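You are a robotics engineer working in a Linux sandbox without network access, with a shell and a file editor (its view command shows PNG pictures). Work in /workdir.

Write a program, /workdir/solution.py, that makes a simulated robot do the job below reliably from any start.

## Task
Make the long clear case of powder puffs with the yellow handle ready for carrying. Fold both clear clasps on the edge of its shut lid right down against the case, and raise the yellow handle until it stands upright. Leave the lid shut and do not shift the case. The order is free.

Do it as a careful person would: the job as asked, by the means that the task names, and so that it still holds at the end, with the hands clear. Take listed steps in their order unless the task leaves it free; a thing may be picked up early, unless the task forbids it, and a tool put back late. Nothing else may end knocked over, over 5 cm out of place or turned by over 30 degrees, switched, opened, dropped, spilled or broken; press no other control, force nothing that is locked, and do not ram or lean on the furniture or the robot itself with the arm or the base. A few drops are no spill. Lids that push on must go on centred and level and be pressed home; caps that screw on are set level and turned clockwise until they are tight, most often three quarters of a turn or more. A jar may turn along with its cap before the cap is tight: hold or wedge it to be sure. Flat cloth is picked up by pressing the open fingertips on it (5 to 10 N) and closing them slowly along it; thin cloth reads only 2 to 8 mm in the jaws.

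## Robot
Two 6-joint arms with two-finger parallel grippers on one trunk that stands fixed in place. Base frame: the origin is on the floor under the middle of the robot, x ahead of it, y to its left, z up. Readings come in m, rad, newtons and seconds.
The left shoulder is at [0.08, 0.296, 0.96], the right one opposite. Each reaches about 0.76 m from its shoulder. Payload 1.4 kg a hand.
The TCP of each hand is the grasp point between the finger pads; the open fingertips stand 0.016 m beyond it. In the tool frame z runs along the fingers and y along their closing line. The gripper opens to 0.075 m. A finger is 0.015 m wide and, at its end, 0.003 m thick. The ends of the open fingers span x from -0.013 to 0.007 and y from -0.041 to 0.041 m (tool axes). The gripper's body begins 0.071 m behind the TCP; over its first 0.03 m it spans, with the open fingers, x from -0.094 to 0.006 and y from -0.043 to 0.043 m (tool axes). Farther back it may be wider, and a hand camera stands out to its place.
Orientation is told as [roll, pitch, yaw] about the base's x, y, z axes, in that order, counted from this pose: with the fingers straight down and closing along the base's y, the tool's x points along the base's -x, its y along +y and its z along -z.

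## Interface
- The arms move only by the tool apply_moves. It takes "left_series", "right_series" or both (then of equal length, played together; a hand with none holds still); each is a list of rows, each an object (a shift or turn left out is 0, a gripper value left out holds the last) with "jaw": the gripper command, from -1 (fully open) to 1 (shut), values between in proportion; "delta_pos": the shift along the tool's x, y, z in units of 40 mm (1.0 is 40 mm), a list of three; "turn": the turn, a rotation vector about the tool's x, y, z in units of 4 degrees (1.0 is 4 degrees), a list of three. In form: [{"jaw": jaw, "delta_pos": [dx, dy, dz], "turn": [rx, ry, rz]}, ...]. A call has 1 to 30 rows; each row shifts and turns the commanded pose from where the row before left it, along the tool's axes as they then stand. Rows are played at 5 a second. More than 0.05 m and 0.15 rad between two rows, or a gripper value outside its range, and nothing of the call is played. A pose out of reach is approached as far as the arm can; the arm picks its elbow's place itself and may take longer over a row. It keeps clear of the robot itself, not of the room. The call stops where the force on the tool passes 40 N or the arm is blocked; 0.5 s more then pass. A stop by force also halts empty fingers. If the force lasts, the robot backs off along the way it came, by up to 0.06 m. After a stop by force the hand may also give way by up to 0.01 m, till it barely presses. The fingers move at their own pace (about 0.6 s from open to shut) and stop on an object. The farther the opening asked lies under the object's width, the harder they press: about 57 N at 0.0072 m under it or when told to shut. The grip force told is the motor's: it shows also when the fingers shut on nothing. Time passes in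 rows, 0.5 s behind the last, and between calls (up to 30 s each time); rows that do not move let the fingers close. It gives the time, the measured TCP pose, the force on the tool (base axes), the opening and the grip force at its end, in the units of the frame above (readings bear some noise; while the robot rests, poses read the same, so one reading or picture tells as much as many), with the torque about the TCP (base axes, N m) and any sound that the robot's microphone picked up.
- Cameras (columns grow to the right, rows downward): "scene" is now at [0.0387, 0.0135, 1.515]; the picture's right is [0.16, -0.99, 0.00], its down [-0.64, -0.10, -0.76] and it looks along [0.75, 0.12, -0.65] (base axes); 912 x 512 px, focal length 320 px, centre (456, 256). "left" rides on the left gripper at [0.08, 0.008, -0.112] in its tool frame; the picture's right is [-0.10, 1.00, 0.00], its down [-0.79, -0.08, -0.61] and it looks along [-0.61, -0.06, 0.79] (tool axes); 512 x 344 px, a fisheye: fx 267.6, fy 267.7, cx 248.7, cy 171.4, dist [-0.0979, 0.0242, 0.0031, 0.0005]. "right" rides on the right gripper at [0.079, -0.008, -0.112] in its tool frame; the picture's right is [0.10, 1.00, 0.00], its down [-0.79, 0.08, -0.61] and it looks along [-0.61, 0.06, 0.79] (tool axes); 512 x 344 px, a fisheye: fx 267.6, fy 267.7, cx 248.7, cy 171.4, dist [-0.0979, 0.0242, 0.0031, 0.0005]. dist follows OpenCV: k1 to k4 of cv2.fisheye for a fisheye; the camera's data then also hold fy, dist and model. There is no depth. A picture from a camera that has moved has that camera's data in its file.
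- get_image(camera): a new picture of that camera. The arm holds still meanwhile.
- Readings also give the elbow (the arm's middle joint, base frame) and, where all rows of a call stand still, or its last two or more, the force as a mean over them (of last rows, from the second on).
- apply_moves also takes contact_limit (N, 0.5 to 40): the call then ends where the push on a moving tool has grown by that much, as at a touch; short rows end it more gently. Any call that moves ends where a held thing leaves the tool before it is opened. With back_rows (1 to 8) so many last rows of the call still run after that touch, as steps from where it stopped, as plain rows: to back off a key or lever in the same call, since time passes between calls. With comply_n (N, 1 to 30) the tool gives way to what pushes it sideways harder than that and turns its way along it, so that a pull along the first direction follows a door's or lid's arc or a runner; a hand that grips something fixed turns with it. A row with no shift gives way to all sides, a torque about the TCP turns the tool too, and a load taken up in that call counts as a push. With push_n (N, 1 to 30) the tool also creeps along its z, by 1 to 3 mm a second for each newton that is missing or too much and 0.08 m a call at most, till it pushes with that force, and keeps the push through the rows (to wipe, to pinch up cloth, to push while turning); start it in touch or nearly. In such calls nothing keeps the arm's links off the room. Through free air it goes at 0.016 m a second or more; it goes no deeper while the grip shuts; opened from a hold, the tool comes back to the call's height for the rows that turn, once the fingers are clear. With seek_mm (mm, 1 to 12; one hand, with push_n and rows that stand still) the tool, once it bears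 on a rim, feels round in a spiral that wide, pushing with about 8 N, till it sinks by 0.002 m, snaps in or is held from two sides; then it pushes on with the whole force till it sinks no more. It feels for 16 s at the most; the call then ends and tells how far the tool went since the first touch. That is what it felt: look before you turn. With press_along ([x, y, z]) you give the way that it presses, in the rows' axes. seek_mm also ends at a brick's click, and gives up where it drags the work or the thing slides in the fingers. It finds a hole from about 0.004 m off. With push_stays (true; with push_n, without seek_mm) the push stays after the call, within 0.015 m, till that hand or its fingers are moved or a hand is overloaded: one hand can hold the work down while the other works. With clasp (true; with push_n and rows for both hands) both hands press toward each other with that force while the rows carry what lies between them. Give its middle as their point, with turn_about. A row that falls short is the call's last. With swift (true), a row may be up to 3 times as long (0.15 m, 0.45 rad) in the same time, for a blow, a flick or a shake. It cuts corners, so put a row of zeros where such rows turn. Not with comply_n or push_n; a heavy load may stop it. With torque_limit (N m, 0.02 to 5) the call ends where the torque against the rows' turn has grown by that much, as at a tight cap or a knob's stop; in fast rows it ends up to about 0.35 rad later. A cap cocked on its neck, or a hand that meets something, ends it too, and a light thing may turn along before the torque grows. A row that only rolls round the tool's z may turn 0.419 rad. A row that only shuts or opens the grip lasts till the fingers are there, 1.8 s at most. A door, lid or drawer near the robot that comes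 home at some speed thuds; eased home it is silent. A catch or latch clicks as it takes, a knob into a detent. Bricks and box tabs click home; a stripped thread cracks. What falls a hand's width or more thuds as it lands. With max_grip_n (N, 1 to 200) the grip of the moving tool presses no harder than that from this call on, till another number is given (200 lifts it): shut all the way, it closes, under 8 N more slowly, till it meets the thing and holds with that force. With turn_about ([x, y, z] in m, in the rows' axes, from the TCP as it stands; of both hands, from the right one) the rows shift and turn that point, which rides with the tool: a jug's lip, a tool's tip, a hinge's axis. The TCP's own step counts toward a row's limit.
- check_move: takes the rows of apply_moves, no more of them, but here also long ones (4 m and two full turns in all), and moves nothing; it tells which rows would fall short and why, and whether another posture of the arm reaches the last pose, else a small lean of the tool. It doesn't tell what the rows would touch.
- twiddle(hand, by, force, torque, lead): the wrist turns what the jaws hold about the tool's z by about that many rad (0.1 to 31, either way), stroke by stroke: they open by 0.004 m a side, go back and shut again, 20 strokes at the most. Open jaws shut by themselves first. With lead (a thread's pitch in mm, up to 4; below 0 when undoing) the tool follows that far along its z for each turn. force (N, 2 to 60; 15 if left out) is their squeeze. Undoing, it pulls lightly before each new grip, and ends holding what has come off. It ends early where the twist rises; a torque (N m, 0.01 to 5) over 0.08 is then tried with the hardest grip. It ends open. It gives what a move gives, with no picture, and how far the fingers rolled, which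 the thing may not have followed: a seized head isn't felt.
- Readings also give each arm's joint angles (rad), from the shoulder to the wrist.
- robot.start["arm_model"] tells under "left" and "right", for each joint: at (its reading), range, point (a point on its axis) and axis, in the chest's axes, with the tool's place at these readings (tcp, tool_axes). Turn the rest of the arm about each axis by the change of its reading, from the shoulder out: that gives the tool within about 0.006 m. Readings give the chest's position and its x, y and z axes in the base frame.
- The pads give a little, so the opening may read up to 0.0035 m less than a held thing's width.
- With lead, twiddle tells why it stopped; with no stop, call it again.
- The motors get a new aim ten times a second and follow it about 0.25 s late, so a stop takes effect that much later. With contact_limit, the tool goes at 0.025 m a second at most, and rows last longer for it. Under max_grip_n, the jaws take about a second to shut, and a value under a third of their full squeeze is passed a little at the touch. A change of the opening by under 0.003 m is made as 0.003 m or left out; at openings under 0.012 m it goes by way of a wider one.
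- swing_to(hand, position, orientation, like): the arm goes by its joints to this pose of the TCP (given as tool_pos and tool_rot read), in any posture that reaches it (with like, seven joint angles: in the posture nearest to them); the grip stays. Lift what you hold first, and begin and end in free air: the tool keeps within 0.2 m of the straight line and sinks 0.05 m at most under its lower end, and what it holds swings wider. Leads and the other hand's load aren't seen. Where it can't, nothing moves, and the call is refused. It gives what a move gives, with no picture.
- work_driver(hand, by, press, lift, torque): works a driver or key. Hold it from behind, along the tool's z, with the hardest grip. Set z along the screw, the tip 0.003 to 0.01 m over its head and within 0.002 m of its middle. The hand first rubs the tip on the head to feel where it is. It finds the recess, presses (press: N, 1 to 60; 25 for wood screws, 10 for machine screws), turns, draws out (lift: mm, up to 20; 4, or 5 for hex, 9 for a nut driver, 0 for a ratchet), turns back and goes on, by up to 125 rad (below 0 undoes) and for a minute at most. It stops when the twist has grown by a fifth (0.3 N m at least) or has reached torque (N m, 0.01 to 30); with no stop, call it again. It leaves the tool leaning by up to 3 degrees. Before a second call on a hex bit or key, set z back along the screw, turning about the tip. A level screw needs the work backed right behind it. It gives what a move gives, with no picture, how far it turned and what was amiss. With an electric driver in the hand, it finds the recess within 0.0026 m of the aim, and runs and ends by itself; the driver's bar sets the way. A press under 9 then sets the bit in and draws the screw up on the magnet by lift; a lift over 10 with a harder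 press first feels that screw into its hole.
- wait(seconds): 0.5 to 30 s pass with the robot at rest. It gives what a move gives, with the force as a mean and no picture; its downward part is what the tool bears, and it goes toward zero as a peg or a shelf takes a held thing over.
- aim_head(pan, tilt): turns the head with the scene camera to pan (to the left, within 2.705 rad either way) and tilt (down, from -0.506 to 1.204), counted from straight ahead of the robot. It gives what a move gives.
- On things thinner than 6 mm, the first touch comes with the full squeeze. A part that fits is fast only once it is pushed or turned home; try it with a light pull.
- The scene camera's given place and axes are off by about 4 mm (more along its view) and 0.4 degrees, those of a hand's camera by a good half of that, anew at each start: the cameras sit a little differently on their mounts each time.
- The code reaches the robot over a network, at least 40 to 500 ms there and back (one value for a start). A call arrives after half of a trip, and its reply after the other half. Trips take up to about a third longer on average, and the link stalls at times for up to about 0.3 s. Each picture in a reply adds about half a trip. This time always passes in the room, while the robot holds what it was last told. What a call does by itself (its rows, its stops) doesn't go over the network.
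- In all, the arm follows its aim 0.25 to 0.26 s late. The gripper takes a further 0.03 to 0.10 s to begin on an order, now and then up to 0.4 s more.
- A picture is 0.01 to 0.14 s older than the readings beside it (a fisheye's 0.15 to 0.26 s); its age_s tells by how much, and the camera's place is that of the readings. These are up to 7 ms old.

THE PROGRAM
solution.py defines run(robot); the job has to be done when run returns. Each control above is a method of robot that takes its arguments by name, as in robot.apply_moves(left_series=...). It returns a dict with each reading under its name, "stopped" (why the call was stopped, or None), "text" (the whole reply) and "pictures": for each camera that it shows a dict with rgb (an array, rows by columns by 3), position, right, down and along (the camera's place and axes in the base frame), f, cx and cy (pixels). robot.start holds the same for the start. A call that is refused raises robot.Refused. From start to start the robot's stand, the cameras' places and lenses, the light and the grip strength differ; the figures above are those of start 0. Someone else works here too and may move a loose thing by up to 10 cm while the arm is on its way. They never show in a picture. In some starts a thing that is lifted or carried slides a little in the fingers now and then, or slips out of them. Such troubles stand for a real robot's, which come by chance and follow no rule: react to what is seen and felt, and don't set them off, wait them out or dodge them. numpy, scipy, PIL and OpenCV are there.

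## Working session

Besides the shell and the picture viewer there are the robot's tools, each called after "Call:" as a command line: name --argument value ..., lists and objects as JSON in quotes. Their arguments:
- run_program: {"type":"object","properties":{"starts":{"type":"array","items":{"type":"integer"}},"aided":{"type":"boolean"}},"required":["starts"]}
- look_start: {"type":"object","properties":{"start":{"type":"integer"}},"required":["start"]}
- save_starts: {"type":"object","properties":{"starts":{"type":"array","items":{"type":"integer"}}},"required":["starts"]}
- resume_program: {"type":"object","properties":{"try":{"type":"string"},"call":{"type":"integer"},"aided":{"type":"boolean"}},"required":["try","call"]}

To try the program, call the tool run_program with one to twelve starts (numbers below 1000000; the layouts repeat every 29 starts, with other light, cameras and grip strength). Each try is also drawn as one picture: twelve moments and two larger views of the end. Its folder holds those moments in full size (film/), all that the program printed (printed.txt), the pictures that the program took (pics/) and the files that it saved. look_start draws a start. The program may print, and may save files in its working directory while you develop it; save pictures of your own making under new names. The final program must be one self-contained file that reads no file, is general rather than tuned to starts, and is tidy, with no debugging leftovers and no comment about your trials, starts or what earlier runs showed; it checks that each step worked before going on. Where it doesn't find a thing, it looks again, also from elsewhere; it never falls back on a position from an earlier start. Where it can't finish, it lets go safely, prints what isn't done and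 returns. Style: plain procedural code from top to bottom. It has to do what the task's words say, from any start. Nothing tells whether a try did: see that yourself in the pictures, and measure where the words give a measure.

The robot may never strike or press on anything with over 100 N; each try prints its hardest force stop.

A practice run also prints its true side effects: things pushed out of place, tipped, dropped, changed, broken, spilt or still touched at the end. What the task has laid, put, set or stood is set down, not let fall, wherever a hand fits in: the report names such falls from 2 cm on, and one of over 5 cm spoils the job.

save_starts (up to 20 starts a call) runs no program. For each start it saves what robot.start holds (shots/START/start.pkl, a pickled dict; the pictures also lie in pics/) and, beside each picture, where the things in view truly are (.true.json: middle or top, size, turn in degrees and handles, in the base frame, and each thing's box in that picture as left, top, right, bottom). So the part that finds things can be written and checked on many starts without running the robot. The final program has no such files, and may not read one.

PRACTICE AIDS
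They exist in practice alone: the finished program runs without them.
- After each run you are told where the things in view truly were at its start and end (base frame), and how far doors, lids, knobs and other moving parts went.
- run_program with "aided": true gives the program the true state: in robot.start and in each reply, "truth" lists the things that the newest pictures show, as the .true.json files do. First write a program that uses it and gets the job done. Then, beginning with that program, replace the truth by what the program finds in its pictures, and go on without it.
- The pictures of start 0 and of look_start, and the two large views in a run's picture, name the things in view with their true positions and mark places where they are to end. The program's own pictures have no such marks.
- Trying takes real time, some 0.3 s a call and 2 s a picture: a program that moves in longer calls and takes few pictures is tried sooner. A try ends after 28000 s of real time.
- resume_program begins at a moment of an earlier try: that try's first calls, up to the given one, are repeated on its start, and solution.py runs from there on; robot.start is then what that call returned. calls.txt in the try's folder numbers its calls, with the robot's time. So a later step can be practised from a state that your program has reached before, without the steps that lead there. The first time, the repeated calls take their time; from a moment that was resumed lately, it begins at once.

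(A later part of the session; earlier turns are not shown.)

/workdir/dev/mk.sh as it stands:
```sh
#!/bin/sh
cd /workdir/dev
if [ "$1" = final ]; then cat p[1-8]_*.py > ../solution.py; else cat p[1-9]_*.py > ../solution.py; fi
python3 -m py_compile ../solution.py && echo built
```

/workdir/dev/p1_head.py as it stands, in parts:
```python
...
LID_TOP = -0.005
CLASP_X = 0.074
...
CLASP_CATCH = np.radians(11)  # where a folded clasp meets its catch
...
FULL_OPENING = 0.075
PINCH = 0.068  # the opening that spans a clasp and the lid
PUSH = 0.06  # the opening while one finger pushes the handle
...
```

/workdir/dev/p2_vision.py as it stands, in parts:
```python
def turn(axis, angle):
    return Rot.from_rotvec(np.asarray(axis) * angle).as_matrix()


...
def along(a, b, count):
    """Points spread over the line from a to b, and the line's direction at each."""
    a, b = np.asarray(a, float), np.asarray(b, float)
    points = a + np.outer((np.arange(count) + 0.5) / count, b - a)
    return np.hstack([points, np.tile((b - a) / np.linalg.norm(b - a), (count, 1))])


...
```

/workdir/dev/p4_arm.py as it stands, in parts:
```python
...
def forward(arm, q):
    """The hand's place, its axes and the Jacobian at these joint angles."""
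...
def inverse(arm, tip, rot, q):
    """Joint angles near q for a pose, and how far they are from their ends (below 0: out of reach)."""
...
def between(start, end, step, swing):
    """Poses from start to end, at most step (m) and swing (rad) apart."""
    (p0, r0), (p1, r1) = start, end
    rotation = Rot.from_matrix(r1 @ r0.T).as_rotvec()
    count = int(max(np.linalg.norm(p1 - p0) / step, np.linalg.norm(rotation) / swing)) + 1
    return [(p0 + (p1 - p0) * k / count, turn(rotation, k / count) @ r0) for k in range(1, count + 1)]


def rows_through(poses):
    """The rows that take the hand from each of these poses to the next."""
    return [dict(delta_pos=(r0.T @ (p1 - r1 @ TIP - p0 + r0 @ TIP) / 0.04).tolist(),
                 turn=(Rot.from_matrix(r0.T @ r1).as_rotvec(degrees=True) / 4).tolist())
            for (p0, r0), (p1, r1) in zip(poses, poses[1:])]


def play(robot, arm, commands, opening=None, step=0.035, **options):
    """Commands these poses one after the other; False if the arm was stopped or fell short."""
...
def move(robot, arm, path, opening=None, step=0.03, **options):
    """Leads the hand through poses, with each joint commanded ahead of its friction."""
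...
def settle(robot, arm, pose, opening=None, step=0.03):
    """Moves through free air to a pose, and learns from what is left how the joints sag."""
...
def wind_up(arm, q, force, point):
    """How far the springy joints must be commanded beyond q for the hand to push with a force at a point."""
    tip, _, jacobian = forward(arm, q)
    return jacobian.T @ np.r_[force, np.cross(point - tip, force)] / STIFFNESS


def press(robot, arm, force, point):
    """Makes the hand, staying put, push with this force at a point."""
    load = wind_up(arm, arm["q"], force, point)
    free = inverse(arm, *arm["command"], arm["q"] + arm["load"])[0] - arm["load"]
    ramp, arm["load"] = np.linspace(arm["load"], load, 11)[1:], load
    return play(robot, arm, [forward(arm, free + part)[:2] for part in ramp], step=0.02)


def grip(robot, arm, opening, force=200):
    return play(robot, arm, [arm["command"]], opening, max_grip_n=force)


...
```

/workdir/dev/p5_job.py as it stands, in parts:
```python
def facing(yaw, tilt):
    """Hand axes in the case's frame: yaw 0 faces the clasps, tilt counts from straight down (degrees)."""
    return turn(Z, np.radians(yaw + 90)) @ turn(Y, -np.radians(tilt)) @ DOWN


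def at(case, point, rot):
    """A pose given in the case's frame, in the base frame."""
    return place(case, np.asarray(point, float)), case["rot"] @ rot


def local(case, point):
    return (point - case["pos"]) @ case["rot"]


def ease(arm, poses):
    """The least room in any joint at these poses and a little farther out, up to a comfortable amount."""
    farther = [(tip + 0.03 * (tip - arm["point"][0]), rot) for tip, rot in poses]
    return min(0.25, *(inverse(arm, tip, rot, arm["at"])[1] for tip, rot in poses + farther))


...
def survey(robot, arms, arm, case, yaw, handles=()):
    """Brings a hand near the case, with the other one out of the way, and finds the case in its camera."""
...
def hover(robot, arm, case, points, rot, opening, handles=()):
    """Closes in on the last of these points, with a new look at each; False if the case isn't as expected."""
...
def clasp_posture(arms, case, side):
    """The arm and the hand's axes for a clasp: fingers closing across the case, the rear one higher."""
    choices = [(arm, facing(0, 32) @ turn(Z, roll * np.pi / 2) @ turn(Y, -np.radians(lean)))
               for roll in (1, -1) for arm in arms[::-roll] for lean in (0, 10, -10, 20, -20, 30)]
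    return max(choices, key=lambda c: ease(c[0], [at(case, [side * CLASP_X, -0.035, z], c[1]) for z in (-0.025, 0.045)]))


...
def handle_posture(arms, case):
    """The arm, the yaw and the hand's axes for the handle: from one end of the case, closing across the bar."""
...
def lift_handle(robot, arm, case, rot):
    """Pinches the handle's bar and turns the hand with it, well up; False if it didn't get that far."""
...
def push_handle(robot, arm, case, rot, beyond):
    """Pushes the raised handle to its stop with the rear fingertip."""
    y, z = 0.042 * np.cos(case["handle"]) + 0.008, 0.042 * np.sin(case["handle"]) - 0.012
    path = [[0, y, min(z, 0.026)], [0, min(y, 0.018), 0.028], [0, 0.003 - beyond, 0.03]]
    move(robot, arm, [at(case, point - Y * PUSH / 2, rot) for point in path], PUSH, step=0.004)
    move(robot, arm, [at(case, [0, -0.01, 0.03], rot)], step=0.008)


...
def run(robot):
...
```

```bash
cd /workdir/dev && cat p5_job.py && cat p9_log.py
```

```text
def facing(yaw, tilt):
    """Hand axes in the case's frame: yaw 0 faces the clasps, tilt counts from straight down (degrees)."""
    return turn(Z, np.radians(yaw + 90)) @ turn(Y, -np.radians(tilt)) @ DOWN


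def at(case, point, rot):
    """A pose given in the case's frame, in the base frame."""
    return place(case, np.asarray(point, float)), case["rot"] @ rot


def local(case, point):
    return (point - case["pos"]) @ case["rot"]


def ease(arm, poses):
    """The least room in any joint at these poses and a little farther out, up to a comfortable amount."""
    farther = [(tip + 0.03 * (tip - arm["point"][0]), rot) for tip, rot in poses]
    return min(0.25, *(inverse(arm, tip, rot, arm["at"])[1] for tip, rot in poses + farther))


def find_case(robot, arms, like, pictures):
    """Searches the given pictures for the case, then looks around with the hands out of the way."""
    case = best_fit([fit for pic in pictures for fit in search(pic, like)], 50)
    if case:
        return case
    for arm in arms:
        park(robot, arm)
    for pan, tilt in ((0, 0.9), (-0.7, 0.9), (0.7, 0.9), (0, 0.6)):
        robot.aim_head(pan=pan, tilt=tilt)
        case = best_fit([fit for name in ("scene", "left", "right") for fit in search(picture(robot, name), like)], 45)
        if case:
            return case
    return None


def survey(robot, arms, arm, case, yaw, handles=()):
    """Brings a hand near the case, with the other one out of the way, and finds the case in its camera."""
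    for other in arms:
        if other is not arm:
            park(robot, other)
    point = 0.08 * Z - 0.1 * turn(Z, np.radians(yaw)) @ Y
    for tilt in (40, 30, 45, 40):
        move(robot, arm, [at(case, point, facing(yaw, tilt))], FULL_OPENING)
        if not look(robot, arm, case, True, handles):
            park(robot, arm)
            case.update(find_case(robot, arms, case, [picture(robot, "scene")]) or {})
        elif np.linalg.norm(local(case, arm["tip"]) - point) < 0.05:
            return True
    return False


def hover(robot, arm, case, points, rot, opening, handles=()):
    """Closes in on the last of these points, with a new look at each; False if the case isn't as expected."""
    for point, slack in zip(points, [0.03] * (len(points) - 1) + [0.01]):
        if not (settle(robot, arm, at(case, point, rot), opening) and look(robot, arm, case, handles=handles)):
            return False
        if np.linalg.norm(local(case, arm["tip"]) - point) > slack:
            return False
    return True


def clasp_posture(arms, case, side):
    """The arm and the hand's axes for a clasp: fingers closing across the case, the rear one higher."""
    choices = [(arm, facing(0, 32) @ turn(Z, roll * np.pi / 2) @ turn(Y, -np.radians(lean)))
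               for roll in (1, -1) for arm in arms[::-roll] for lean in (0, 10, -10, 20, -20, 30)]
    return max(choices, key=lambda c: ease(c[0], [at(case, [side * CLASP_X, -0.035, z], c[1]) for z in (-0.025, 0.045)]))


def squeeze_clasp(robot, arm, case, upward, force, squeezes):
    """Presses the upper fingertip on the lid, squeezes the clasp home with the lower one and lets go."""
    upper, clicks = arm["tip"] + arm["rot"] @ upward * PINCH / 2, arm["clicks"]
    going = local(case, upper)[2] < LID_TOP + 0.005 and press(robot, arm, force, upper)
    for squeeze in squeezes:
        if going and arm["clicks"] == clicks and arm["gap"] > 0.058:
            going = grip(robot, arm, 0.05, squeeze)
    if going:
        # The clasp's lip swings down as it closes. The hand follows it, or the case would rock.
        tip, axes = arm["command"]
        swing = turn(case["rot"][:, 0], np.radians(3))
        goal = tip + (axes * PINCH - swing @ axes * (arm["gap"] + 0.002)) @ upward / 2, swing @ axes
        play(robot, arm, between(arm["command"], goal, 0.01, 0.01))
        # Fingers that spring open under the full press would drag the case along.
        if grip(robot, arm, 0.05, 12) and press(robot, arm, 6, upper):
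            grip(robot, arm, arm["gap"] + 0.002)
    press(robot, arm, 0, upper)
    grip(robot, arm, PINCH)
    return going


def shut_clasp(robot, arms, case, side, seen_by):
    """Folds a clasp down and squeezes it until it clicks; returns the arm that did it, or None."""
    efforts = [(22, (20, 32, 44)), (26, (20, 32, 44, 200)), (28, (20, 44, 200))]
    for _ in range(6):
        arm, rot = clasp_posture(arms, case, side)
        upward = Y * np.sign(rot[2, 1])

        def lower_tip(*path):
            x = side * (CLASP_X + 0.002) + 0.0065 * rot[0, 0]
            return [np.array([x, y, z]) + rot @ upward * PINCH / 2 for y, z in path]

        ready = seen_by is arm or survey(robot, arms, arm, case, 0)
        seen_by, clicks = None, arm["clicks"]
        if not (ready and hover(robot, arm, case, lower_tip((-0.072, 0.03), (-0.068, 0.006)), rot, PINCH)):
            continue
        fold = lower_tip((-0.068, -0.01), (-0.067, -0.019), (-0.0645, -0.025), (-0.0615, -0.029))
        round_lip = lower_tip((-0.067, -0.022), (-0.076, -0.022), (-0.066, -0.04), (-0.065, -0.046))
        case["clasps"][side > 0] = CLASP_CATCH
        if all(move(robot, arm, [at(case, point, rot) for point in path], step=0.005) for path in (fold, round_lip)):
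            squeeze_clasp(robot, arm, case, upward, *efforts.pop(0))
        away = [local(case, arm["tip"]) + [0, -0.012, 0.016], *lower_tip((-0.078, 0.02))]
        move(robot, arm, [at(case, point, rot) for point in away], step=0.01)
        if arm["clicks"] > clicks:
            case["clasps"][side > 0] = 0.0
            return arm
        if not efforts:
            break
    return None


def handle_posture(arms, case):
    """The arm, the yaw and the hand's axes for the handle: from one end of the case, closing across the bar."""
    def poses(rot):
        return [at(case, s @ Y * DIM["reach"] + z * Z, s @ rot) for s in (np.eye(3), turn(X, LIFT)) for z in (0, 0.03)]

    choices = [(arm, yaw, facing(yaw, tilt)) for tilt in (38, 45, 30, 20) for yaw in (-90, 90) for arm in arms]
    return max(choices, key=lambda c: ease(c[0], poses(c[2])))


def lift_handle(robot, arm, case, rot):
    """Pinches the handle's bar and turns the hand with it, well up; False if it didn't get that far."""
    bar = np.array([0, DIM["reach"], LID_TOP])
    begin, end = turn(X, case["handle"]), turn(X, LIFT)
    # The hand's pose reads differently once it has turned, so look at the case from there first.
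    if not hover(robot, arm, case, [end @ bar + 0.02 * Z, end @ bar + 0.005 * Z], end @ rot, 0.03):
        return False
    turned = dict(case)
    if not hover(robot, arm, case, [begin @ bar + 0.035 * Z, begin @ (bar + 0.016 * Z)], begin @ rot, 0.028):
        return False
    done = (move(robot, arm, [at(case, begin @ (bar - 0.004 * Z), begin @ rot)], step=0.005)
            and grip(robot, arm, 0.007, 20) and 0.008 < arm["gap"] < 0.015)
    if done:
        tip, axes, path = local(case, arm["tip"]), case["rot"].T @ arm["rot"], []
        for share in np.linspace(0, 1, 9)[1:]:
            swing = turn(X, share * (LIFT - case["handle"]))
            (p0, r0), (p1, r1) = (at(seen, swing @ tip, swing @ axes) for seen in (case, turned))
            path.append((p0 + share * (p1 - p0), turn(Rot.from_matrix(r1 @ r0.T).as_rotvec(), share) @ r0))
        done = move(robot, arm, path, step=0.008)
        case["handle"] = LIFT
    grip(robot, arm, 0.03)
    move(robot, arm, [(arm["tip"] - 0.012 * arm["rot"][:, 2] + 0.008 * Z, arm["rot"])], step=0.01)
    return done


def push_handle(robot, arm, case, rot, beyond):
    """Pushes the raised handle to its stop with the rear fingertip."""
    y, z = 0.042 * np.cos(case["handle"]) + 0.008, 0.042 * np.sin(case["handle"]) - 0.012
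    path = [[0, y, min(z, 0.026)], [0, min(y, 0.018), 0.028], [0, 0.003 - beyond, 0.03]]
    move(robot, arm, [at(case, point - Y * PUSH / 2, rot) for point in path], PUSH, step=0.004)
    move(robot, arm, [at(case, [0, -0.01, 0.03], rot)], step=0.008)


def raise_handle(robot, arms, case):
    """Lifts the handle and pushes it on until it is seen to stand upright."""
    handles, seen, beyond = (), False, 0.005
    for _ in range(8):
        if not seen:
            arm, yaw, rot = handle_posture(arms, case)
            if not survey(robot, arms, arm, case, yaw, handles):
                continue
        handles = tuple(np.radians([0, 30, 60, 90]))
        if case["handle"] < np.radians(42):
            if not lift_handle(robot, arm, case, rot):
                seen = False
                continue
        elif seen:
            push_handle(robot, arm, case, rot, beyond)
            beyond = min(beyond + 0.003, 0.011)
        seen = hover(robot, arm, case, [np.array([0, 0.01, 0.055])], rot, PUSH, handles)
        if seen and case["handle"] > np.radians(86):
            return True
    return False


def run(robot):
    arms = [new_arm(robot.start, hand) for hand in ("left", "right")]
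    undone = ["shut the left clasp", "shut the right clasp", "raise the handle"]
    like = dict(pos=0.8 * Z, rot=np.eye(3), handle=0.0, clasps=[CLASP_OPEN, CLASP_OPEN])
    try:
        case = find_case(robot, arms, like, [prepare(pic) for pic in robot.start["pictures"].values()])
        if case is None:
            print("The case with the yellow handle is nowhere to be seen.")
        else:
            # The clasps come first: they keep the lid shut while the handle is pulled.
            arm = None
            for side, name in ((-1, "left"), (1, "right")):
                arm = shut_clasp(robot, arms, case, side, arm)
                if arm:
                    undone.remove(f"shut the {name} clasp")
            if raise_handle(robot, arms, case):
                undone.remove("raise the handle")
    except robot.Refused as refusal:
        print("The robot refused a call:", refusal)
    for arm in arms:
        park(robot, arm)
    print("Not done: " + ", ".join(undone) if undone else "Both clasps clicked shut and the handle stands upright.")


import pickle, traceback
np.set_printoptions(precision=1, suppress=True, linewidth=200)
LOG, OUT, S = [], [], dict(T={}, n=0)
def say(*a): OUT.append(' '.join(map(str, a)))
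def true_case():
    T = S['T']
    if 'carry handle' not in T: return None
    h = T['carry handle']; u = np.array(h['axis']); u = u/np.linalg.norm(u)
    return dict(pos=np.array(h['pivot']), rot=np.array([u, np.cross(Z, u), Z]).T, handle=np.radians(h['now']), clasps=[np.radians(T[k]['now']) if k in T else CLASP_OPEN for k in ('left clasp', 'right clasp')])
def state():
    T = true_case()
    if T is None: return ''
    T0 = S.setdefault('T0', T)
    return '| case %s %.1f H %.0f C %s L %.0f' % ((T['pos']-T0['pos'])@T0['rot']*1000, np.degrees(Rot.from_matrix(T0['rot'].T@T['rot']).as_rotvec()[2]), np.degrees(T['handle']), np.degrees(T['clasps']), S['T'].get('puff case lid', {}).get('now', 0))
class Spy:
    def __init__(self, robot): self.robot = robot; self.start = robot.start; self.Refused = robot.Refused; self.note(robot.start)
    def note(self, r): S['T'].update({x['name']: x for x in r.get('truth', [])}); state()
    def __getattr__(self, name):
        def call(**kw):
            r = getattr(self.robot, name)(**kw); self.note(r); S['n'] += 1
            if name == 'get_image': S['pic'] = r['pictures'][kw['camera']]
            else: S['r'] = r
            return r
        return call
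import sys
def callers(): 
    f = sys._getframe(2); names = []
    while f.f_code.co_name not in ('run', 'logged_run') and len(names) < 3:
        if f.f_code.co_name not in ('hover',) and not f.f_code.co_name.startswith('logged'): names.append(f.f_code.co_name[:7])
        f = f.f_back
    return '<'.join(names[:2])
plain_play, plain_look, plain_run, plain_find = play, look, run, find_case
def logged_play(robot, arm, commands, opening=None, **kw):
    ok = plain_play(robot, arm, commands, opening, **kw); r = S['r']; h = arm['name']; c = S.get('case')
    extra = [l[:160] for l in r['text'].split('\n') if not l.startswith(('t:', 'left_', 'right_', 'chest', 'head', 'stops so far')) and 'joints allow' not in l]
    if c: say('%3d t%3.0f' % (S['n'], r['t']), h[0], '%-15s' % callers(), 'tip', local(c, arm['tip'])*1000, 'off', (arm['tip']-forward(arm, arm.get('goal', arm['q']))[0])@c['rot']*1000, 'F', (np.array(r[h+'_contact_force'])@c['rot']).round(), 'gap %.1f G%.0f' % (arm['gap']*1000, r[h+'_grasp_force']), state(), *extra)
    return ok
def logged_look(robot, arm, case, *a, **kw):
    S['case'] = case; before = dict(case, clasps=list(case['clasps'])); ok = plain_look(robot, arm, case, *a, **kw); T = true_case()
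    LOG.append(dict(n=S['n'], who=callers(), pic=S['pic'], before=before, after=dict(case, clasps=list(case['clasps'])), ok=ok, T=T, tip=arm['tip'], rot=arm['rot'], q=arm['q'], kw=kw, a=a, hand=arm['name'], gap=arm['gap']))
    err = '' if T is None else 'err %s %s' % ((local(case, arm['tip'])-local(T, arm['tip']))*1000, np.degrees(Rot.from_matrix(case['rot'].T@T['rot']).as_rotvec()))
    say('%3d   LOOK' % S['n'], '%-15s' % callers(), 'tip', local(case, arm['tip'])*1000, 'ok' if ok else 'FAILED', 'sup %.0f mis %.2f H %.0f' % (case['support'], case['misfit'], np.degrees(case['handle'])), err, state())
    return ok
def logged_find(*a):
    c = plain_find(*a); S.setdefault('case', c); say('find', c and (c['pos']*1000, round(c['support']))); return c
play, look, find_case = logged_play, logged_look, logged_find
def logged_run(robot):
    try: plain_run(Spy(robot))
    except Exception: say(traceback.format_exc()); print(traceback.format_exc()[-600:])
    open('trace.txt', 'w').write('\n'.join(OUT)+'\n'); pickle.dump(dict(start=dict(robot.start, pictures=None), looks=LOG), open('looks.pkl', 'wb'))
run = logged_run
```

```bash
cd /workdir/dev && cat p2_vision.py && cat p3_find.py
```

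```text
def turn(axis, angle):
    return Rot.from_rotvec(np.asarray(axis) * angle).as_matrix()


def camera_axes(pic):
    return np.array([pic["right"], pic["down"], pic["along"]]).T


def project(pic, points):
    p = (points - pic["position"]) @ camera_axes(pic)
    if pic.get("model") == "fisheye":
        off = np.maximum(np.hypot(p[..., 0], p[..., 1]), 1e-9)
        angle = np.arctan2(off, p[..., 2])
        scale = angle * np.polyval([*pic["dist"][::-1], 1], angle ** 2) / off
    else:
        scale = 1 / np.maximum(p[..., 2], 1e-3)
    return p[..., :2] * scale[..., None] * [pic["f"], pic.get("fy", pic["f"])] + [pic["cx"], pic["cy"]]


def rays(pic, pixels):
    p = (pixels - [pic["cx"], pic["cy"]]) / [pic["f"], pic.get("fy", pic["f"])]
    if pic.get("model") == "fisheye":
        off = np.maximum(np.linalg.norm(p, axis=1), 1e-9)
        angle = off
        for _ in range(8):
            angle = off / np.polyval([*pic["dist"][::-1], 1], angle ** 2)
        d = np.column_stack([p * (np.sin(angle) / off)[:, None], np.cos(angle)])
    else:
        d = np.column_stack([p, np.ones(len(p))])
    d = d @ camera_axes(pic).T
    return d / np.linalg.norm(d, axis=1, keepdims=True)


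def sample(image, pixels, outside=0.0):
    return map_coordinates(image, [pixels[..., 1], pixels[..., 0]], order=1, cval=outside)


def prepare(pic):
    """Adds to a picture its brightness, its yellowness and where the dark hands hide the view."""
    rgb = cv2.GaussianBlur(pic["rgb"].astype(np.float32), (0, 0), 0.6)
    grey = rgb.mean(axis=2)
    pale = rgb[grey >= np.percentile(grey, 60)]
    white = np.median(pale, axis=0)
    r, g, b = np.moveaxis(rgb / white, 2, 0)
    yellow = (np.minimum(r, 1.5 * g) - b) / (r + b + 0.15) * (g < 1.02 * r)
    dark = (grey < 0.36 * white.mean()) & (yellow < 0.2)
    return dict(pic, position=np.asarray(pic["position"], float), grey=grey / white.mean(),
                yellow=yellow, dark=dark, mask=yellow > 0.27)


def handle_corners(angle):
    a, r = DIM["span"], DIM["reach"]
    y, z = r * np.cos(angle), r * np.sin(angle)
    return np.array([[-a, -0.07 * y, -0.07 * z], [-a, y, z], [a, y, z], [a, -0.07 * y, -0.07 * z]])


def clasp_corners(side, angle):
    w = DIM["cw"]
    plate = np.array([[-w, DIM["c0"], DIM["z0"]], [-w, DIM["c1"], DIM["z1"]],
                      [w, DIM["c1"], DIM["z1"]], [w, DIM["c0"], DIM["z0"]]])
    return (plate - CLASP_PIVOT) @ turn(X, CLASP_OPEN - angle).T + CLASP_PIVOT + side * CLASP_X * X


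def along(a, b, count):
    """Points spread over the line from a to b, and the line's direction at each."""
    a, b = np.asarray(a, float), np.asarray(b, float)
    points = a + np.outer((np.arange(count) + 0.5) / count, b - a)
    return np.hstack([points, np.tile((b - a) / np.linalg.norm(b - a), (count, 1))])


def bright_lines():
    """The lid's top edge, the rim and the dividers, which show as thin bright lines."""
    lines = [along([-0.124, DIM["rb"], DIM["rz"]], [0.124, DIM["rb"], DIM["rz"]], 24)]
    for a, b, z in ((DIM["la"], DIM["lb"], DIM["lz"]), (DIM["ra"], DIM["rb"], DIM["rz"])):
        lines += [along([-0.052, -b, z], [0.052, -b, z], 12)]
        for s in (-1, 1):
            lines += [along([s * 0.096, -b, z], [s * 0.126, -b, z], 4), along([s * a, -0.042, z], [s * a, 0.042, z], 9)]
    for k in range(-2, 3):
        lines += [along([k * DIM["pitch"], -0.042, DIM["dz"]], [k * DIM["pitch"], 0.036, DIM["dz"]], 7)]
    return np.vstack(lines)


def clasp_outline(side, angle):
    c = clasp_corners(side, angle)
    return np.vstack([along(c[k], c[(k + 1) % 4], 5) for k in range(4)])


def place(case, points):
    return case["pos"] + points @ case["rot"].T


def shifted(case, step, about):
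    """The case shifted by step[:3], turned by step[3:6] about a point, its handle by step[6]."""
    q = turn(step[3:6], 1)
    return dict(case, pos=about + q @ (case["pos"] - about) + step[:3], rot=q @ case["rot"],
                handle=case["handle"] + step[6])


def handle_distance(pic, case, dirs):
    """How far each ray passes from the middle line of the handle, in m."""
    corners = place(case, handle_corners(case["handle"])) - pic["position"]
    best = np.full(len(dirs), np.inf)
    for a, b in zip(corners, corners[1:]):
        start = a - dirs * (dirs @ a)[:, None]
        run = b - a - dirs * (dirs @ (b - a))[:, None]
        t = np.clip(-(start * run).sum(1) / ((run * run).sum(1) + 1e-12), 0, 1)
        best = np.minimum(best, np.linalg.norm(start + t[:, None] * run, axis=1))
    return best


def handle_misfit(pic, blob, guess):
    """A function that tells, in pixels, how the handle of a case near the guess and a yellow blob disagree."""
    pixels = np.argwhere(blob)[:, ::-1].astype(float)
    pixels = pixels[::1 + len(pixels) // 400]
    dirs = rays(pic, pixels)
    hidden = cv2.dilate(pic["dark"].astype(np.uint8), np.ones((5, 5), np.uint8)) > 0
    gap = cv2.distanceTransform((~(blob | hidden)).astype(np.uint8), cv2.DIST_L2, 5)
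    thickness = max(1, 0.002 * pic["f"] / np.linalg.norm(guess["pos"] - pic["position"]))

    def misfit(case):
        c = place(case, handle_corners(case["handle"]))
        line = np.vstack([np.linspace(a, b, 8) for a, b in zip(c, c[1:])])
        off = handle_distance(pic, case, dirs) * pic["f"] / np.linalg.norm(c.mean(0) - pic["position"])
        return np.r_[off * np.sqrt(40 / len(dirs)) / thickness, sample(gap, project(pic, line))]
    return misfit


def profiles(pic, case, lines, reach):
    """Brightness across model lines: pixel places, normals, offsets in pixels, values, usable ones."""
    points = place(case, lines[:, :3])
    at = project(pic, points)
    run = project(pic, points + 0.001 * lines[:, 3:] @ case["rot"].T) - at
    run /= np.linalg.norm(run, axis=1, keepdims=True) + 1e-9
    normal = run[:, ::-1] * [1, -1]
    step = np.maximum(0.5, 0.0004 * pic["f"] / np.linalg.norm(points - pic["position"], axis=1))
    offsets = step[:, None] * np.arange(-reach - 6, reach + 7)
    grid = at[:, None] + offsets[..., None] * normal[:, None]
    values = np.mean([sample(pic["grey"], grid + k * (step[:, None] * run)[:, None]) for k in (-4, -2, 0, 2, 4)], axis=0)
    middle = grid[:, reach:reach + 13]
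    usable = sample((pic["dark"] | pic["mask"]).astype(np.float32), middle, 1).max(1) < 0.3
    return at, normal, offsets, values, usable


def line_evidence(pic, case, reach):
    """Model points, and how much each offset across their line looks like that line (0 to 1)."""
    lines = bright_lines()
    at, normal, offsets, values, usable = profiles(pic, case, lines, reach)
    parts = [(lines, at, normal, offsets, -gaussian_filter1d(values, 2.5, order=2) / 0.003 * usable[:, None])]
    for side, angle in zip((-1, 1), case["clasps"]):
        lines = clasp_outline(side, angle)
        at, normal, offsets, values, usable = profiles(pic, case, lines, reach)
        inward = np.sign(((at.mean(0) - at) * normal).sum(1)) * usable
        parts.append((lines, at, normal, offsets, gaussian_filter1d(values, 2, order=1) / 0.02 * inward[:, None]))
    lines, at, normal, offsets, strength = (np.concatenate(p) for p in zip(*parts))
    strength = np.maximum(strength[:, 6:-6], 0)
    return lines[:, :3], at, normal, offsets[:, 6:-6], strength / (1 + strength)


def fit_case(pic, blob, guess, about, spread):
    """Fits the case to a picture, from a guess that is good to within spread (see shifted)."""
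    misfit = handle_misfit(pic, blob, guess)
    rough = least_squares(lambda s: np.r_[misfit(shifted(guess, s * spread, about)), s], np.zeros(7),
                          loss="soft_l1", f_scale=2, max_nfev=40)
    state, doubt = rough.x, np.linalg.inv(rough.jac.T @ rough.jac)
    random = np.random.default_rng(0)

    # The handle alone leaves the case's lean open: try many poses against the clear parts.
    case = shifted(guess, state * spread, about)
    points, at, normal, offsets, strength = line_evidence(pic, case, 40)
    slopes = np.array([((project(pic, place(shifted(guess, (state + 0.01 * e) * spread, about), points)) - at)
                        * normal).sum(1) / 0.01 for e in np.eye(7)]) / (offsets[:, 1] - offsets[:, 0])
    centre, cloud, inverse = np.zeros(7), 4 * doubt, np.linalg.inv(doubt)
    for blur in (2.5, 2, 1.5, 1, 0.7, 0.5):
        tries = random.multivariate_normal(centre, cloud, 4000)
        index = np.clip(np.rint(tries @ slopes).astype(int) + 40, 0, 80)
        score = gaussian_filter1d(strength, blur)[np.arange(len(points)), index].sum(1)
        best = tries[np.argsort(0.15 * ((tries @ inverse) * tries).sum(1) - score)[:40]]
        centre, cloud = best[:10].mean(0), 1.5 * np.cov(best.T) + 1e-4 * doubt
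    state = state + centre

    for reach in (5, 4, 3):
        points, at, normal, offsets, strength = line_evidence(pic, shifted(guess, state * spread, about), reach)
        peak = strength ** 4 + 1e-12
        found = at + normal * ((peak * offsets).sum(1) / peak.sum(1))[:, None]
        weight = strength.max(1) / (offsets[:, 1] - offsets[:, 0])

        def errors(s):
            case = shifted(guess, s * spread, about)
            return np.r_[((project(pic, place(case, points)) - found) * normal).sum(1) * weight, misfit(case), s]
        state = least_squares(errors, state, loss="soft_l1", max_nfev=10).x
    case = shifted(guess, state * spread, about)
    strength = line_evidence(pic, case, 1)[4].max(1)
    return dict(case, support=strength.sum(), misfit=np.sqrt(np.mean(misfit(case) ** 2)))


def yellow_blobs(pic):
    """The yellow patches of a picture, the largest first; close neighbours count as one."""
    count, labels = cv2.connectedComponents(cv2.dilate(pic["mask"].astype(np.uint8), np.ones((7, 7), np.uint8)))
    blobs = [pic["mask"] & (labels == k) for k in range(1, count)]
    return sorted((b for b in blobs if b.sum() >= 25), key=lambda b: -b.sum())[:6]


def search(pic, like):
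    """Fits to every yellow patch a case that stands about as high and as level as the given one."""
    lean = 0.08 if pic.get("model") == "fisheye" else 0.01
    middle = 0.75 * handle_corners(like["handle"])[1:3].mean(0)
    eye = (pic["position"] - like["pos"]) @ like["rot"]
    fits = []
    for blob in yellow_blobs(pic):
        dirs = rays(pic, np.argwhere(blob)[:, ::-1].astype(float)) @ like["rot"]
        if dirs[:, 2].max() > -0.1:
            continue
        flat = eye + dirs * ((middle[2] - eye[2]) / dirs[:, 2:])
        length = np.linalg.svd(flat - flat.mean(0), full_matrices=False)[2][0]
        if not 0.05 < np.ptp(flat @ length) < 0.2:
            continue
        for half in (0, np.pi):
            yaw = turn(Z, np.arctan2(length[1], length[0]) + half)
            guess = dict(like, pos=place(like, flat.mean(0) - yaw @ middle), rot=like["rot"] @ yaw)
            fits.append(fit_case(pic, blob, guess, guess["pos"], np.array([0.05] * 3 + [lean, lean, 0.2, 0.01])))
    return fits


def best_fit(fits, support):
    good = [fit for fit in fits if fit["support"] >= support and fit["misfit"] < 0.9]
    return max(good, key=lambda fit: fit["support"], default=None)


def picture(robot, camera):
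    return prepare(robot.get_image(camera=camera)["pictures"][camera])


def camera_error(pic, arm):
    """How far off their true place the hand's own open fingertips show in its picture, in tool axes."""
    width, corner, pixels = arm["gap"] + 0.003, np.array([0.002, 0, -0.002]), []
    for side in (-1, 1):
        x, y = np.rint(project(pic, arm["tip"] + arm["rot"] @ (corner + side * width / 2 * Y))).astype(int) - 18
        patch = cv2.resize(pic["grey"][y:y + 48, x:x + 37], None, fx=4, fy=4, interpolation=cv2.INTER_CUBIC)
        dark = patch < 0.55 * np.percentile(patch, 3) + 0.45 * np.median(patch[:60])
        labels = cv2.connectedComponents(dark.astype(np.uint8))[1]
        rows, columns = np.nonzero(labels == labels[-1, patch[-1].argmin()])
        pixels.append((np.array([columns[rows < rows.min() + 12].mean(), rows.min()]) + 0.5) / 4 - 0.5 + [x, y])
    dirs = rays(pic, np.array(pixels)) @ arm["rot"]
    depths = np.linalg.lstsq(dirs.T * [-1, 1], width * Y, rcond=None)[0]
    return (pic["position"] - arm["tip"]) @ arm["rot"] + depths @ dirs / 2 - corner


def look(robot, arm, case, far=False, handles=()):
    """Updates the case to where this hand's camera sees it; False if the picture doesn't show it.

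    With handles, the handle's angle is measured too, starting from each of these angles.
    """
    pic = picture(robot, arm["name"])
    if arm["gap"] > 0.055:
        arm["camera_errors"].append(camera_error(pic, arm))
    pic["position"] = pic["position"] - arm["rot"] @ np.median(arm["camera_errors"], axis=0)
    dirs = rays(pic, np.argwhere(pic["mask"])[:, ::-1].astype(float))
    spread = np.r_[[0.02] * 3 + [0.07] * 3 if far else [0.008] * 3 + [0.025] * 3, 0.5 if handles else 0.01]
    blob = pic["mask"].copy()
    blob[pic["mask"]] = handle_distance(pic, case, dirs) < 0.07
    guesses = [dict(case, handle=angle) for angle in handles or [case["handle"]]]
    jolts = np.random.default_rng(0).normal(size=(3, 7)) * spread * [[0], [0.5], [0.5]]
    fits = [fit_case(pic, blob, shifted(guess, np.r_[jolt[:6], 0], arm["tip"]), arm["tip"], spread)
            for guess in guesses for jolt in jolts if blob.sum() >= 50]
    fit = best_fit(fits, 34 if far else 28) or best_fit([f for guess in guesses for f in search(pic, guess)], 42)
    if fit:
        case.update(fit)
    return fit is not None
```

```bash
cd /workdir && cat solution.py | tail -50; ls runs | tail -3; ls runs/022_start5; cat runs/022_start5/printed.txt | cut -c1-260 | head -40; cat dev/tr.sh dev/sm.py
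```

```text
    return False


def run(robot):
    arms = [new_arm(robot.start, hand) for hand in ("left", "right")]
    undone = ["shut the left clasp", "shut the right clasp", "raise the handle"]
    like = dict(pos=0.8 * Z, rot=np.eye(3), handle=0.0, clasps=[CLASP_OPEN, CLASP_OPEN])
    try:
        case = find_case(robot, arms, like, [prepare(pic) for pic in robot.start["pictures"].values()])
        if case is None:
            print("The case with the yellow handle is nowhere to be seen.")
        else:
            # The clasps come first: they keep the lid shut while the handle is pulled.
            arm = None
            for side, name in ((-1, "left"), (1, "right")):
                arm = shut_clasp(robot, arms, case, side, arm)
                if arm:
                    undone.remove(f"shut the {name} clasp")
            if raise_handle(robot, arms, case):
                undone.remove("raise the handle")
    except robot.Refused as refusal:
        print("The robot refused a call:", refusal)
    for arm in arms:
        park(robot, arm)
    print("Not done: " + ", ".join(undone) if undone else "Both clasps clicked shut and the handle stands upright.")


def run(robot):
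    arms = [new_arm(robot.start, hand) for hand in ("left", "right")]
    like = dict(pos=0.8 * Z, rot=np.eye(3), handle=0.0, clasps=[CLASP_OPEN, CLASP_OPEN])
    case = find_case(robot, arms, like, [prepare(pic) for pic in robot.start["pictures"].values()])
    arm = arms[1]
    survey(robot, arms, arm, case, 0)
    first = True
    for side in (-1, 1):
        for roll in (1, -1):
            out = []
            for lean in (-40, -30, -20, -10, 0, 10, 20, 30):
                rot = facing(0, 32) @ turn(Z, roll * np.pi / 2) @ turn(Y, -np.radians(lean))
                poses = [at(case, [side * CLASP_X, y, z], rot) for y, z in ((-0.055, 0.045), (-0.047, -0.004), (-0.036, -0.028))]
                q, room = inverse(arm, *poses[-1], arm["at"])
                up = poses[-1][0] + poses[-1][1][:, 1] * roll * 0.034
                poses.append(forward(arm, q + wind_up(arm, q, case["rot"] @ [0, 9, -28], up))[:2])
                poses.append(forward(arm, q + wind_up(arm, q, case["rot"] @ [0, 0, -28], up))[:2])
                r = robot.check_move(right_series=rows_through([arm["command"]] + poses))
                if first or (side, roll, lean) == (-1, 1, 0): print({k: v for k, v in r.items() if k != 'pictures'})
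                first = False
                import re
                out.append('%d:%.2f %s' % (lean, room, re.findall(r'rows? [\d ,-]+|body', r['text'])[:2]))
            print(side, roll, *out)
021_start7
021_start8
022_start5
calls.txt
film
film.png
pics
printed.txt
solution.py
{'stopped': None, 'text': 'every row is in reach', 'every row is in reach': '', 'truth': [{'name': 'left clasp', 'centre': [0.317, -0.326, 0.817], 'handles': [[0.307, -0.326, 0.818]], 'moves': 'turns', 'axis': [0.0, 1.0, 0.0], 'pivot': [0.327, -0.326, 0.816], 
{'stopped': None, 'text': "right hand would fall short: row 5 (row 5: the arm would meet the robot's body; short by 0.045 m and 0.157 rad; no clear posture reaches the last pose from here)", 'right hand would fall short': "row 5 (row 5: the arm would meet the 
-1 1 -40:0.70 [] -30:0.68 [] -20:0.53 [] -10:0.40 ['row 5 ', 'row 5'] 0:0.30 ['row 5 ', 'row 5'] 10:0.23 ['row 4, 5 ', 'row 4'] 20:0.21 ['row 4, 5 ', 'row 4'] 30:0.22 ['row 4, 5 ', 'row 4']
-1 -1 -40:0.58 [] -30:0.44 [] -20:0.33 ['row 5 ', 'row 5'] -10:0.25 ['row 5 ', 'row 5'] 0:0.22 ['row 4, 5 ', 'row 4'] 10:0.22 ['row 4, 5 ', 'row 4'] 20:0.21 ['row 4, 5 ', 'row 4'] 30:-0.00 ['row 2, 5 ', 'row 2']
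1 1 -40:0.39 [] -30:0.68 [] -20:0.90 [] -10:0.91 [] 0:0.73 [] 10:0.57 ['row 5 ', 'row 5'] 20:0.44 ['row 5 ', 'row 5'] 30:0.33 ['row 5 ', 'row 5']
1 -1 -40:0.30 [] -30:0.26 ['row 5 ', 'row 5'] -20:0.17 ['row 5 ', 'row 5'] -10:0.06 ['row 5 ', 'row 5'] 0:-0.02 ['row 1, 2, 3, 4, 5 ', 'row 1'] 10:-0.05 ['row 1, 2, 3, 4, 5 ', 'row 1'] 20:-0.08 ['row 1, 2, 3, 4, 5 ', 'row 1'] 30:-0.12 ['row 1, 2, 3, 4 ', 'row 
#!/bin/sh
# usage: tr.sh pattern runs...
p="$1"; shift
for d in "$@"; do for f in /workdir/runs/$d*/trace.txt; do echo "== $f"; grep -E "$p" $f | tr -s ' ' | sed 's/\[ /[/g; s/ \]/]/g' | cut -c1-190; done; done
import sys, glob, re
for run in sys.argv[1:]:
  for f in sorted(glob.glob('/workdir/runs/%s*/trace.txt' % run), key=lambda f: (f.split('/')[-2][:3], int(f.split('/')[-2].split('start')[1]))):
    L = open(f).read().split('\n'); out = []; prev = None
    for l in L:
        if 'LOOK' in l:
            m = re.search(r'(ok|FAILED) sup (\d+)', l); out.append(('' if m.group(1) == 'ok' else 'X') + m.group(2) + ('/H' + re.search(r'mis \S+ H (\S+)', l).group(1) if 'raise_h' in l.split('tip')[0].split('<')[0] else ''))
        elif 'click' in l: out.append('click@G%s%s' % (re.search(r' G(\d+)', l).group(1), '(swing)' if ' squeeze<' in l else ''))
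        elif 'Traceback' in l: out.append('CRASH')
        elif re.search(r'L -?\d+ \S', l) or ('| case' not in l and re.search(r'G\d+ +\S', l)): out.append('[' + re.sub(r'.*(L -?\d+|G\d+) ', '', l)[:60] + ']')
    sh = [float(re.search(r'case \[ *(\S+) +(\S+)', l).group(2)) for l in L if '| case' in l]
    last = [l for l in L if '| case' in l]
    print(f.split('/')[-2], ' '.join(out), '|', re.sub(' +', ' ', last[-1].split('|')[1][:70]) if last else '', 'max %.1f' % max(sh) if sh else '')
```

```bash
cd /workdir/dev && python3 - <<'EOF'
s = open('p5_job.py').read()
a = s.index('def clasp_posture'); b = s.index('def handle_posture')
s = s[:a] + '''def clasp_posture(robot, arms, case, side):
    """The arm and the hand's axes for a clasp: fingers closing across the case, the rear one higher."""
    def poses(rot):
        return [at(case, [side * CLASP_X, -0.035, z], rot) for z in (0.045, -0.025)]

    choices = [(arm, facing(0, 32) @ turn(Z, roll * np.pi / 2) @ turn(Y, -np.radians(lean)))
               for roll in (1, -1) for arm in arms[::-roll] for lean in (0, 10, -10, 20, -20, 30, -30, -40)]
    choices.sort(key=lambda c: -ease(c[0], poses(c[1])))
    for arm, rot in choices:
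        # Pressing takes a command far below the lid, which must keep clear of the robot's body as well.
        path = [arm["command"], *poses(rot)]
        q = inverse(arm, *path[-1], arm["at"])[0]
        path.append(forward(arm, q + wind_up(arm, q, -32 * Z, path[-1][0] + 0.03 * case["rot"][:, 1]))[:2])
        if "body" not in robot.check_move(**{arm["name"] + "_series": rows_through(path)})["text"]:
            return arm, rot
    return choices[0]


def squeeze_clasp(robot, arm, case, upward, force, squeezes):
    """Presses the upper fingertip on the lid, squeezes the clasp home with the lower one and lets go."""
    upper, clicks = arm["tip"] + arm["rot"] @ upward * PINCH / 2, arm["clicks"]
    going = local(case, upper)[2] < LID_TOP + 0.005 and press(robot, arm, case["rot"] @ force, upper)
    for squeeze in squeezes:
        if going and arm["clicks"] == clicks and arm["gap"] > 0.058:
            going = grip(robot, arm, 0.05, squeeze)
    if going:
        # The clasp's lip swings down as it closes. The hand follows it, or the case would rock.
        tip, axes = arm["command"]
        swing = turn(case["rot"][:, 0], np.radians(3))
        goal = tip + (axes * PINCH - swing @ axes * (arm["gap"] + 0.002)) @ upward / 2, swing @ axes
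        going = play(robot, arm, between(arm["command"], goal, 0.01, 0.01))
    # Fingers that spring open under the full press would drag the case along.
    if going and grip(robot, arm, 0.05, 12):
        press(robot, arm, -6 * Z, upper)
    grip(robot, arm, arm["gap"] + 0.002)
    press(robot, arm, 0 * Z, upper)
    grip(robot, arm, PINCH)


def shut_clasp(robot, arms, case, side, seen_by):
    """Folds a clasp down and squeezes it until it clicks; returns the arm that did it, or None."""
    efforts = [([0, 6, -22], (20, 32, 44, 200)), ([0, 8, -23], (20, 32, 44, 200)), ([0, 4, -23], (20, 32, 44, 200))]
    for _ in range(6):
        arm, rot = clasp_posture(robot, arms, case, side)
        if seen_by is not arm:
            if not survey(robot, arms, arm, case, 0):
                continue
            arm, rot = clasp_posture(robot, [arm], case, side)
        upward = Y * np.sign(rot[2, 1])

        def lower_tip(*path):
            x = side * (CLASP_X + 0.002) + 0.0065 * rot[0, 0]
            return [np.array([x, y, z]) + rot @ upward * PINCH / 2 for y, z in path]

        seen_by, clicks = None, arm["clicks"]
        if not hover(robot, arm, case, lower_tip((-0.072, 0.03), (-0.068, 0.006)), rot, PINCH):
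            continue
        fold = lower_tip((-0.068, -0.01), (-0.067, -0.019), (-0.0645, -0.025), (-0.0615, -0.029))
        round_lip = lower_tip((-0.067, -0.022), (-0.076, -0.022), (-0.066, -0.04), (-0.065, -0.046))
        case["clasps"][side > 0] = CLASP_CATCH
        if all(move(robot, arm, [at(case, point, rot) for point in path], step=0.005) for path in (fold, round_lip)):
            squeeze_clasp(robot, arm, case, upward, *efforts.pop(0))
        away = [local(case, arm["tip"]) + [0, -0.012, 0.016], *lower_tip((-0.078, 0.02))]
        move(robot, arm, [at(case, point, rot) for point in away], step=0.01)
        if arm["clicks"] > clicks:
            case["clasps"][side > 0] = 0.0
            return arm
        if not efforts:
            break
    return None


''' + s[b:]
a = s.index('def push_handle'); b = s.index('def run(')
s = s[:a] + '''def push_handle(robot, arm, case, rot, offset):
    """Pushes the raised handle upright with the fingertip on the side that it leans to."""
    lean, side = abs(np.cos(case["handle"])), np.sign(np.cos(case["handle"]))
    y, z = 0.042 * lean + 0.008, min(0.042 * np.sin(case["handle"]) - 0.012, 0.026)
    path = [(y, z), (min(y, 0.018), 0.028), (0.003 + side * offset, 0.03)]
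    move(robot, arm, [at(case, [0, side * (y - PUSH / 2), z], rot) for y, z in path], PUSH, step=0.004)
    move(robot, arm, [at(case, [0, -0.01 * side, 0.03], rot)], step=0.008)


def raise_handle(robot, arms, case):
    """Lifts the handle and pushes it on until it is seen to stand upright."""
    handles, seen, offset = (), False, 0.0
    for _ in range(10):
        if not seen:
            arm, yaw, rot = handle_posture(arms, case)
            if not survey(robot, arms, arm, case, yaw, handles):
                continue
        handles, pushing = tuple(np.radians([0, 30, 60, 90])), seen and case["handle"] > np.radians(42)
        if pushing:
            push_handle(robot, arm, case, rot, offset)
        elif case["handle"] <= np.radians(42) and not lift_handle(robot, arm, case, rot):
            seen = False
            continue
        seen = hover(robot, arm, case, [np.array([0, 0.01, 0.055])], rot, PUSH, handles)
        if seen and abs(np.degrees(case["handle"]) - 90) < 3.5:
            return True
        if seen and pushing:
            offset -= np.clip(0.028 * np.cos(case["handle"]), -0.004, 0.004)
    return False


''' + s[b:]
s = s.replace("        move(robot, arm, [at(case, point, facing(yaw, tilt))], FULL_OPENING)\n", "        settle(robot, arm, at(case, point, facing(yaw, tilt)), FULL_OPENING)\n")
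open('p5_job.py', 'w').write(s)
EOF
./mk.sh
```

```text
built
```

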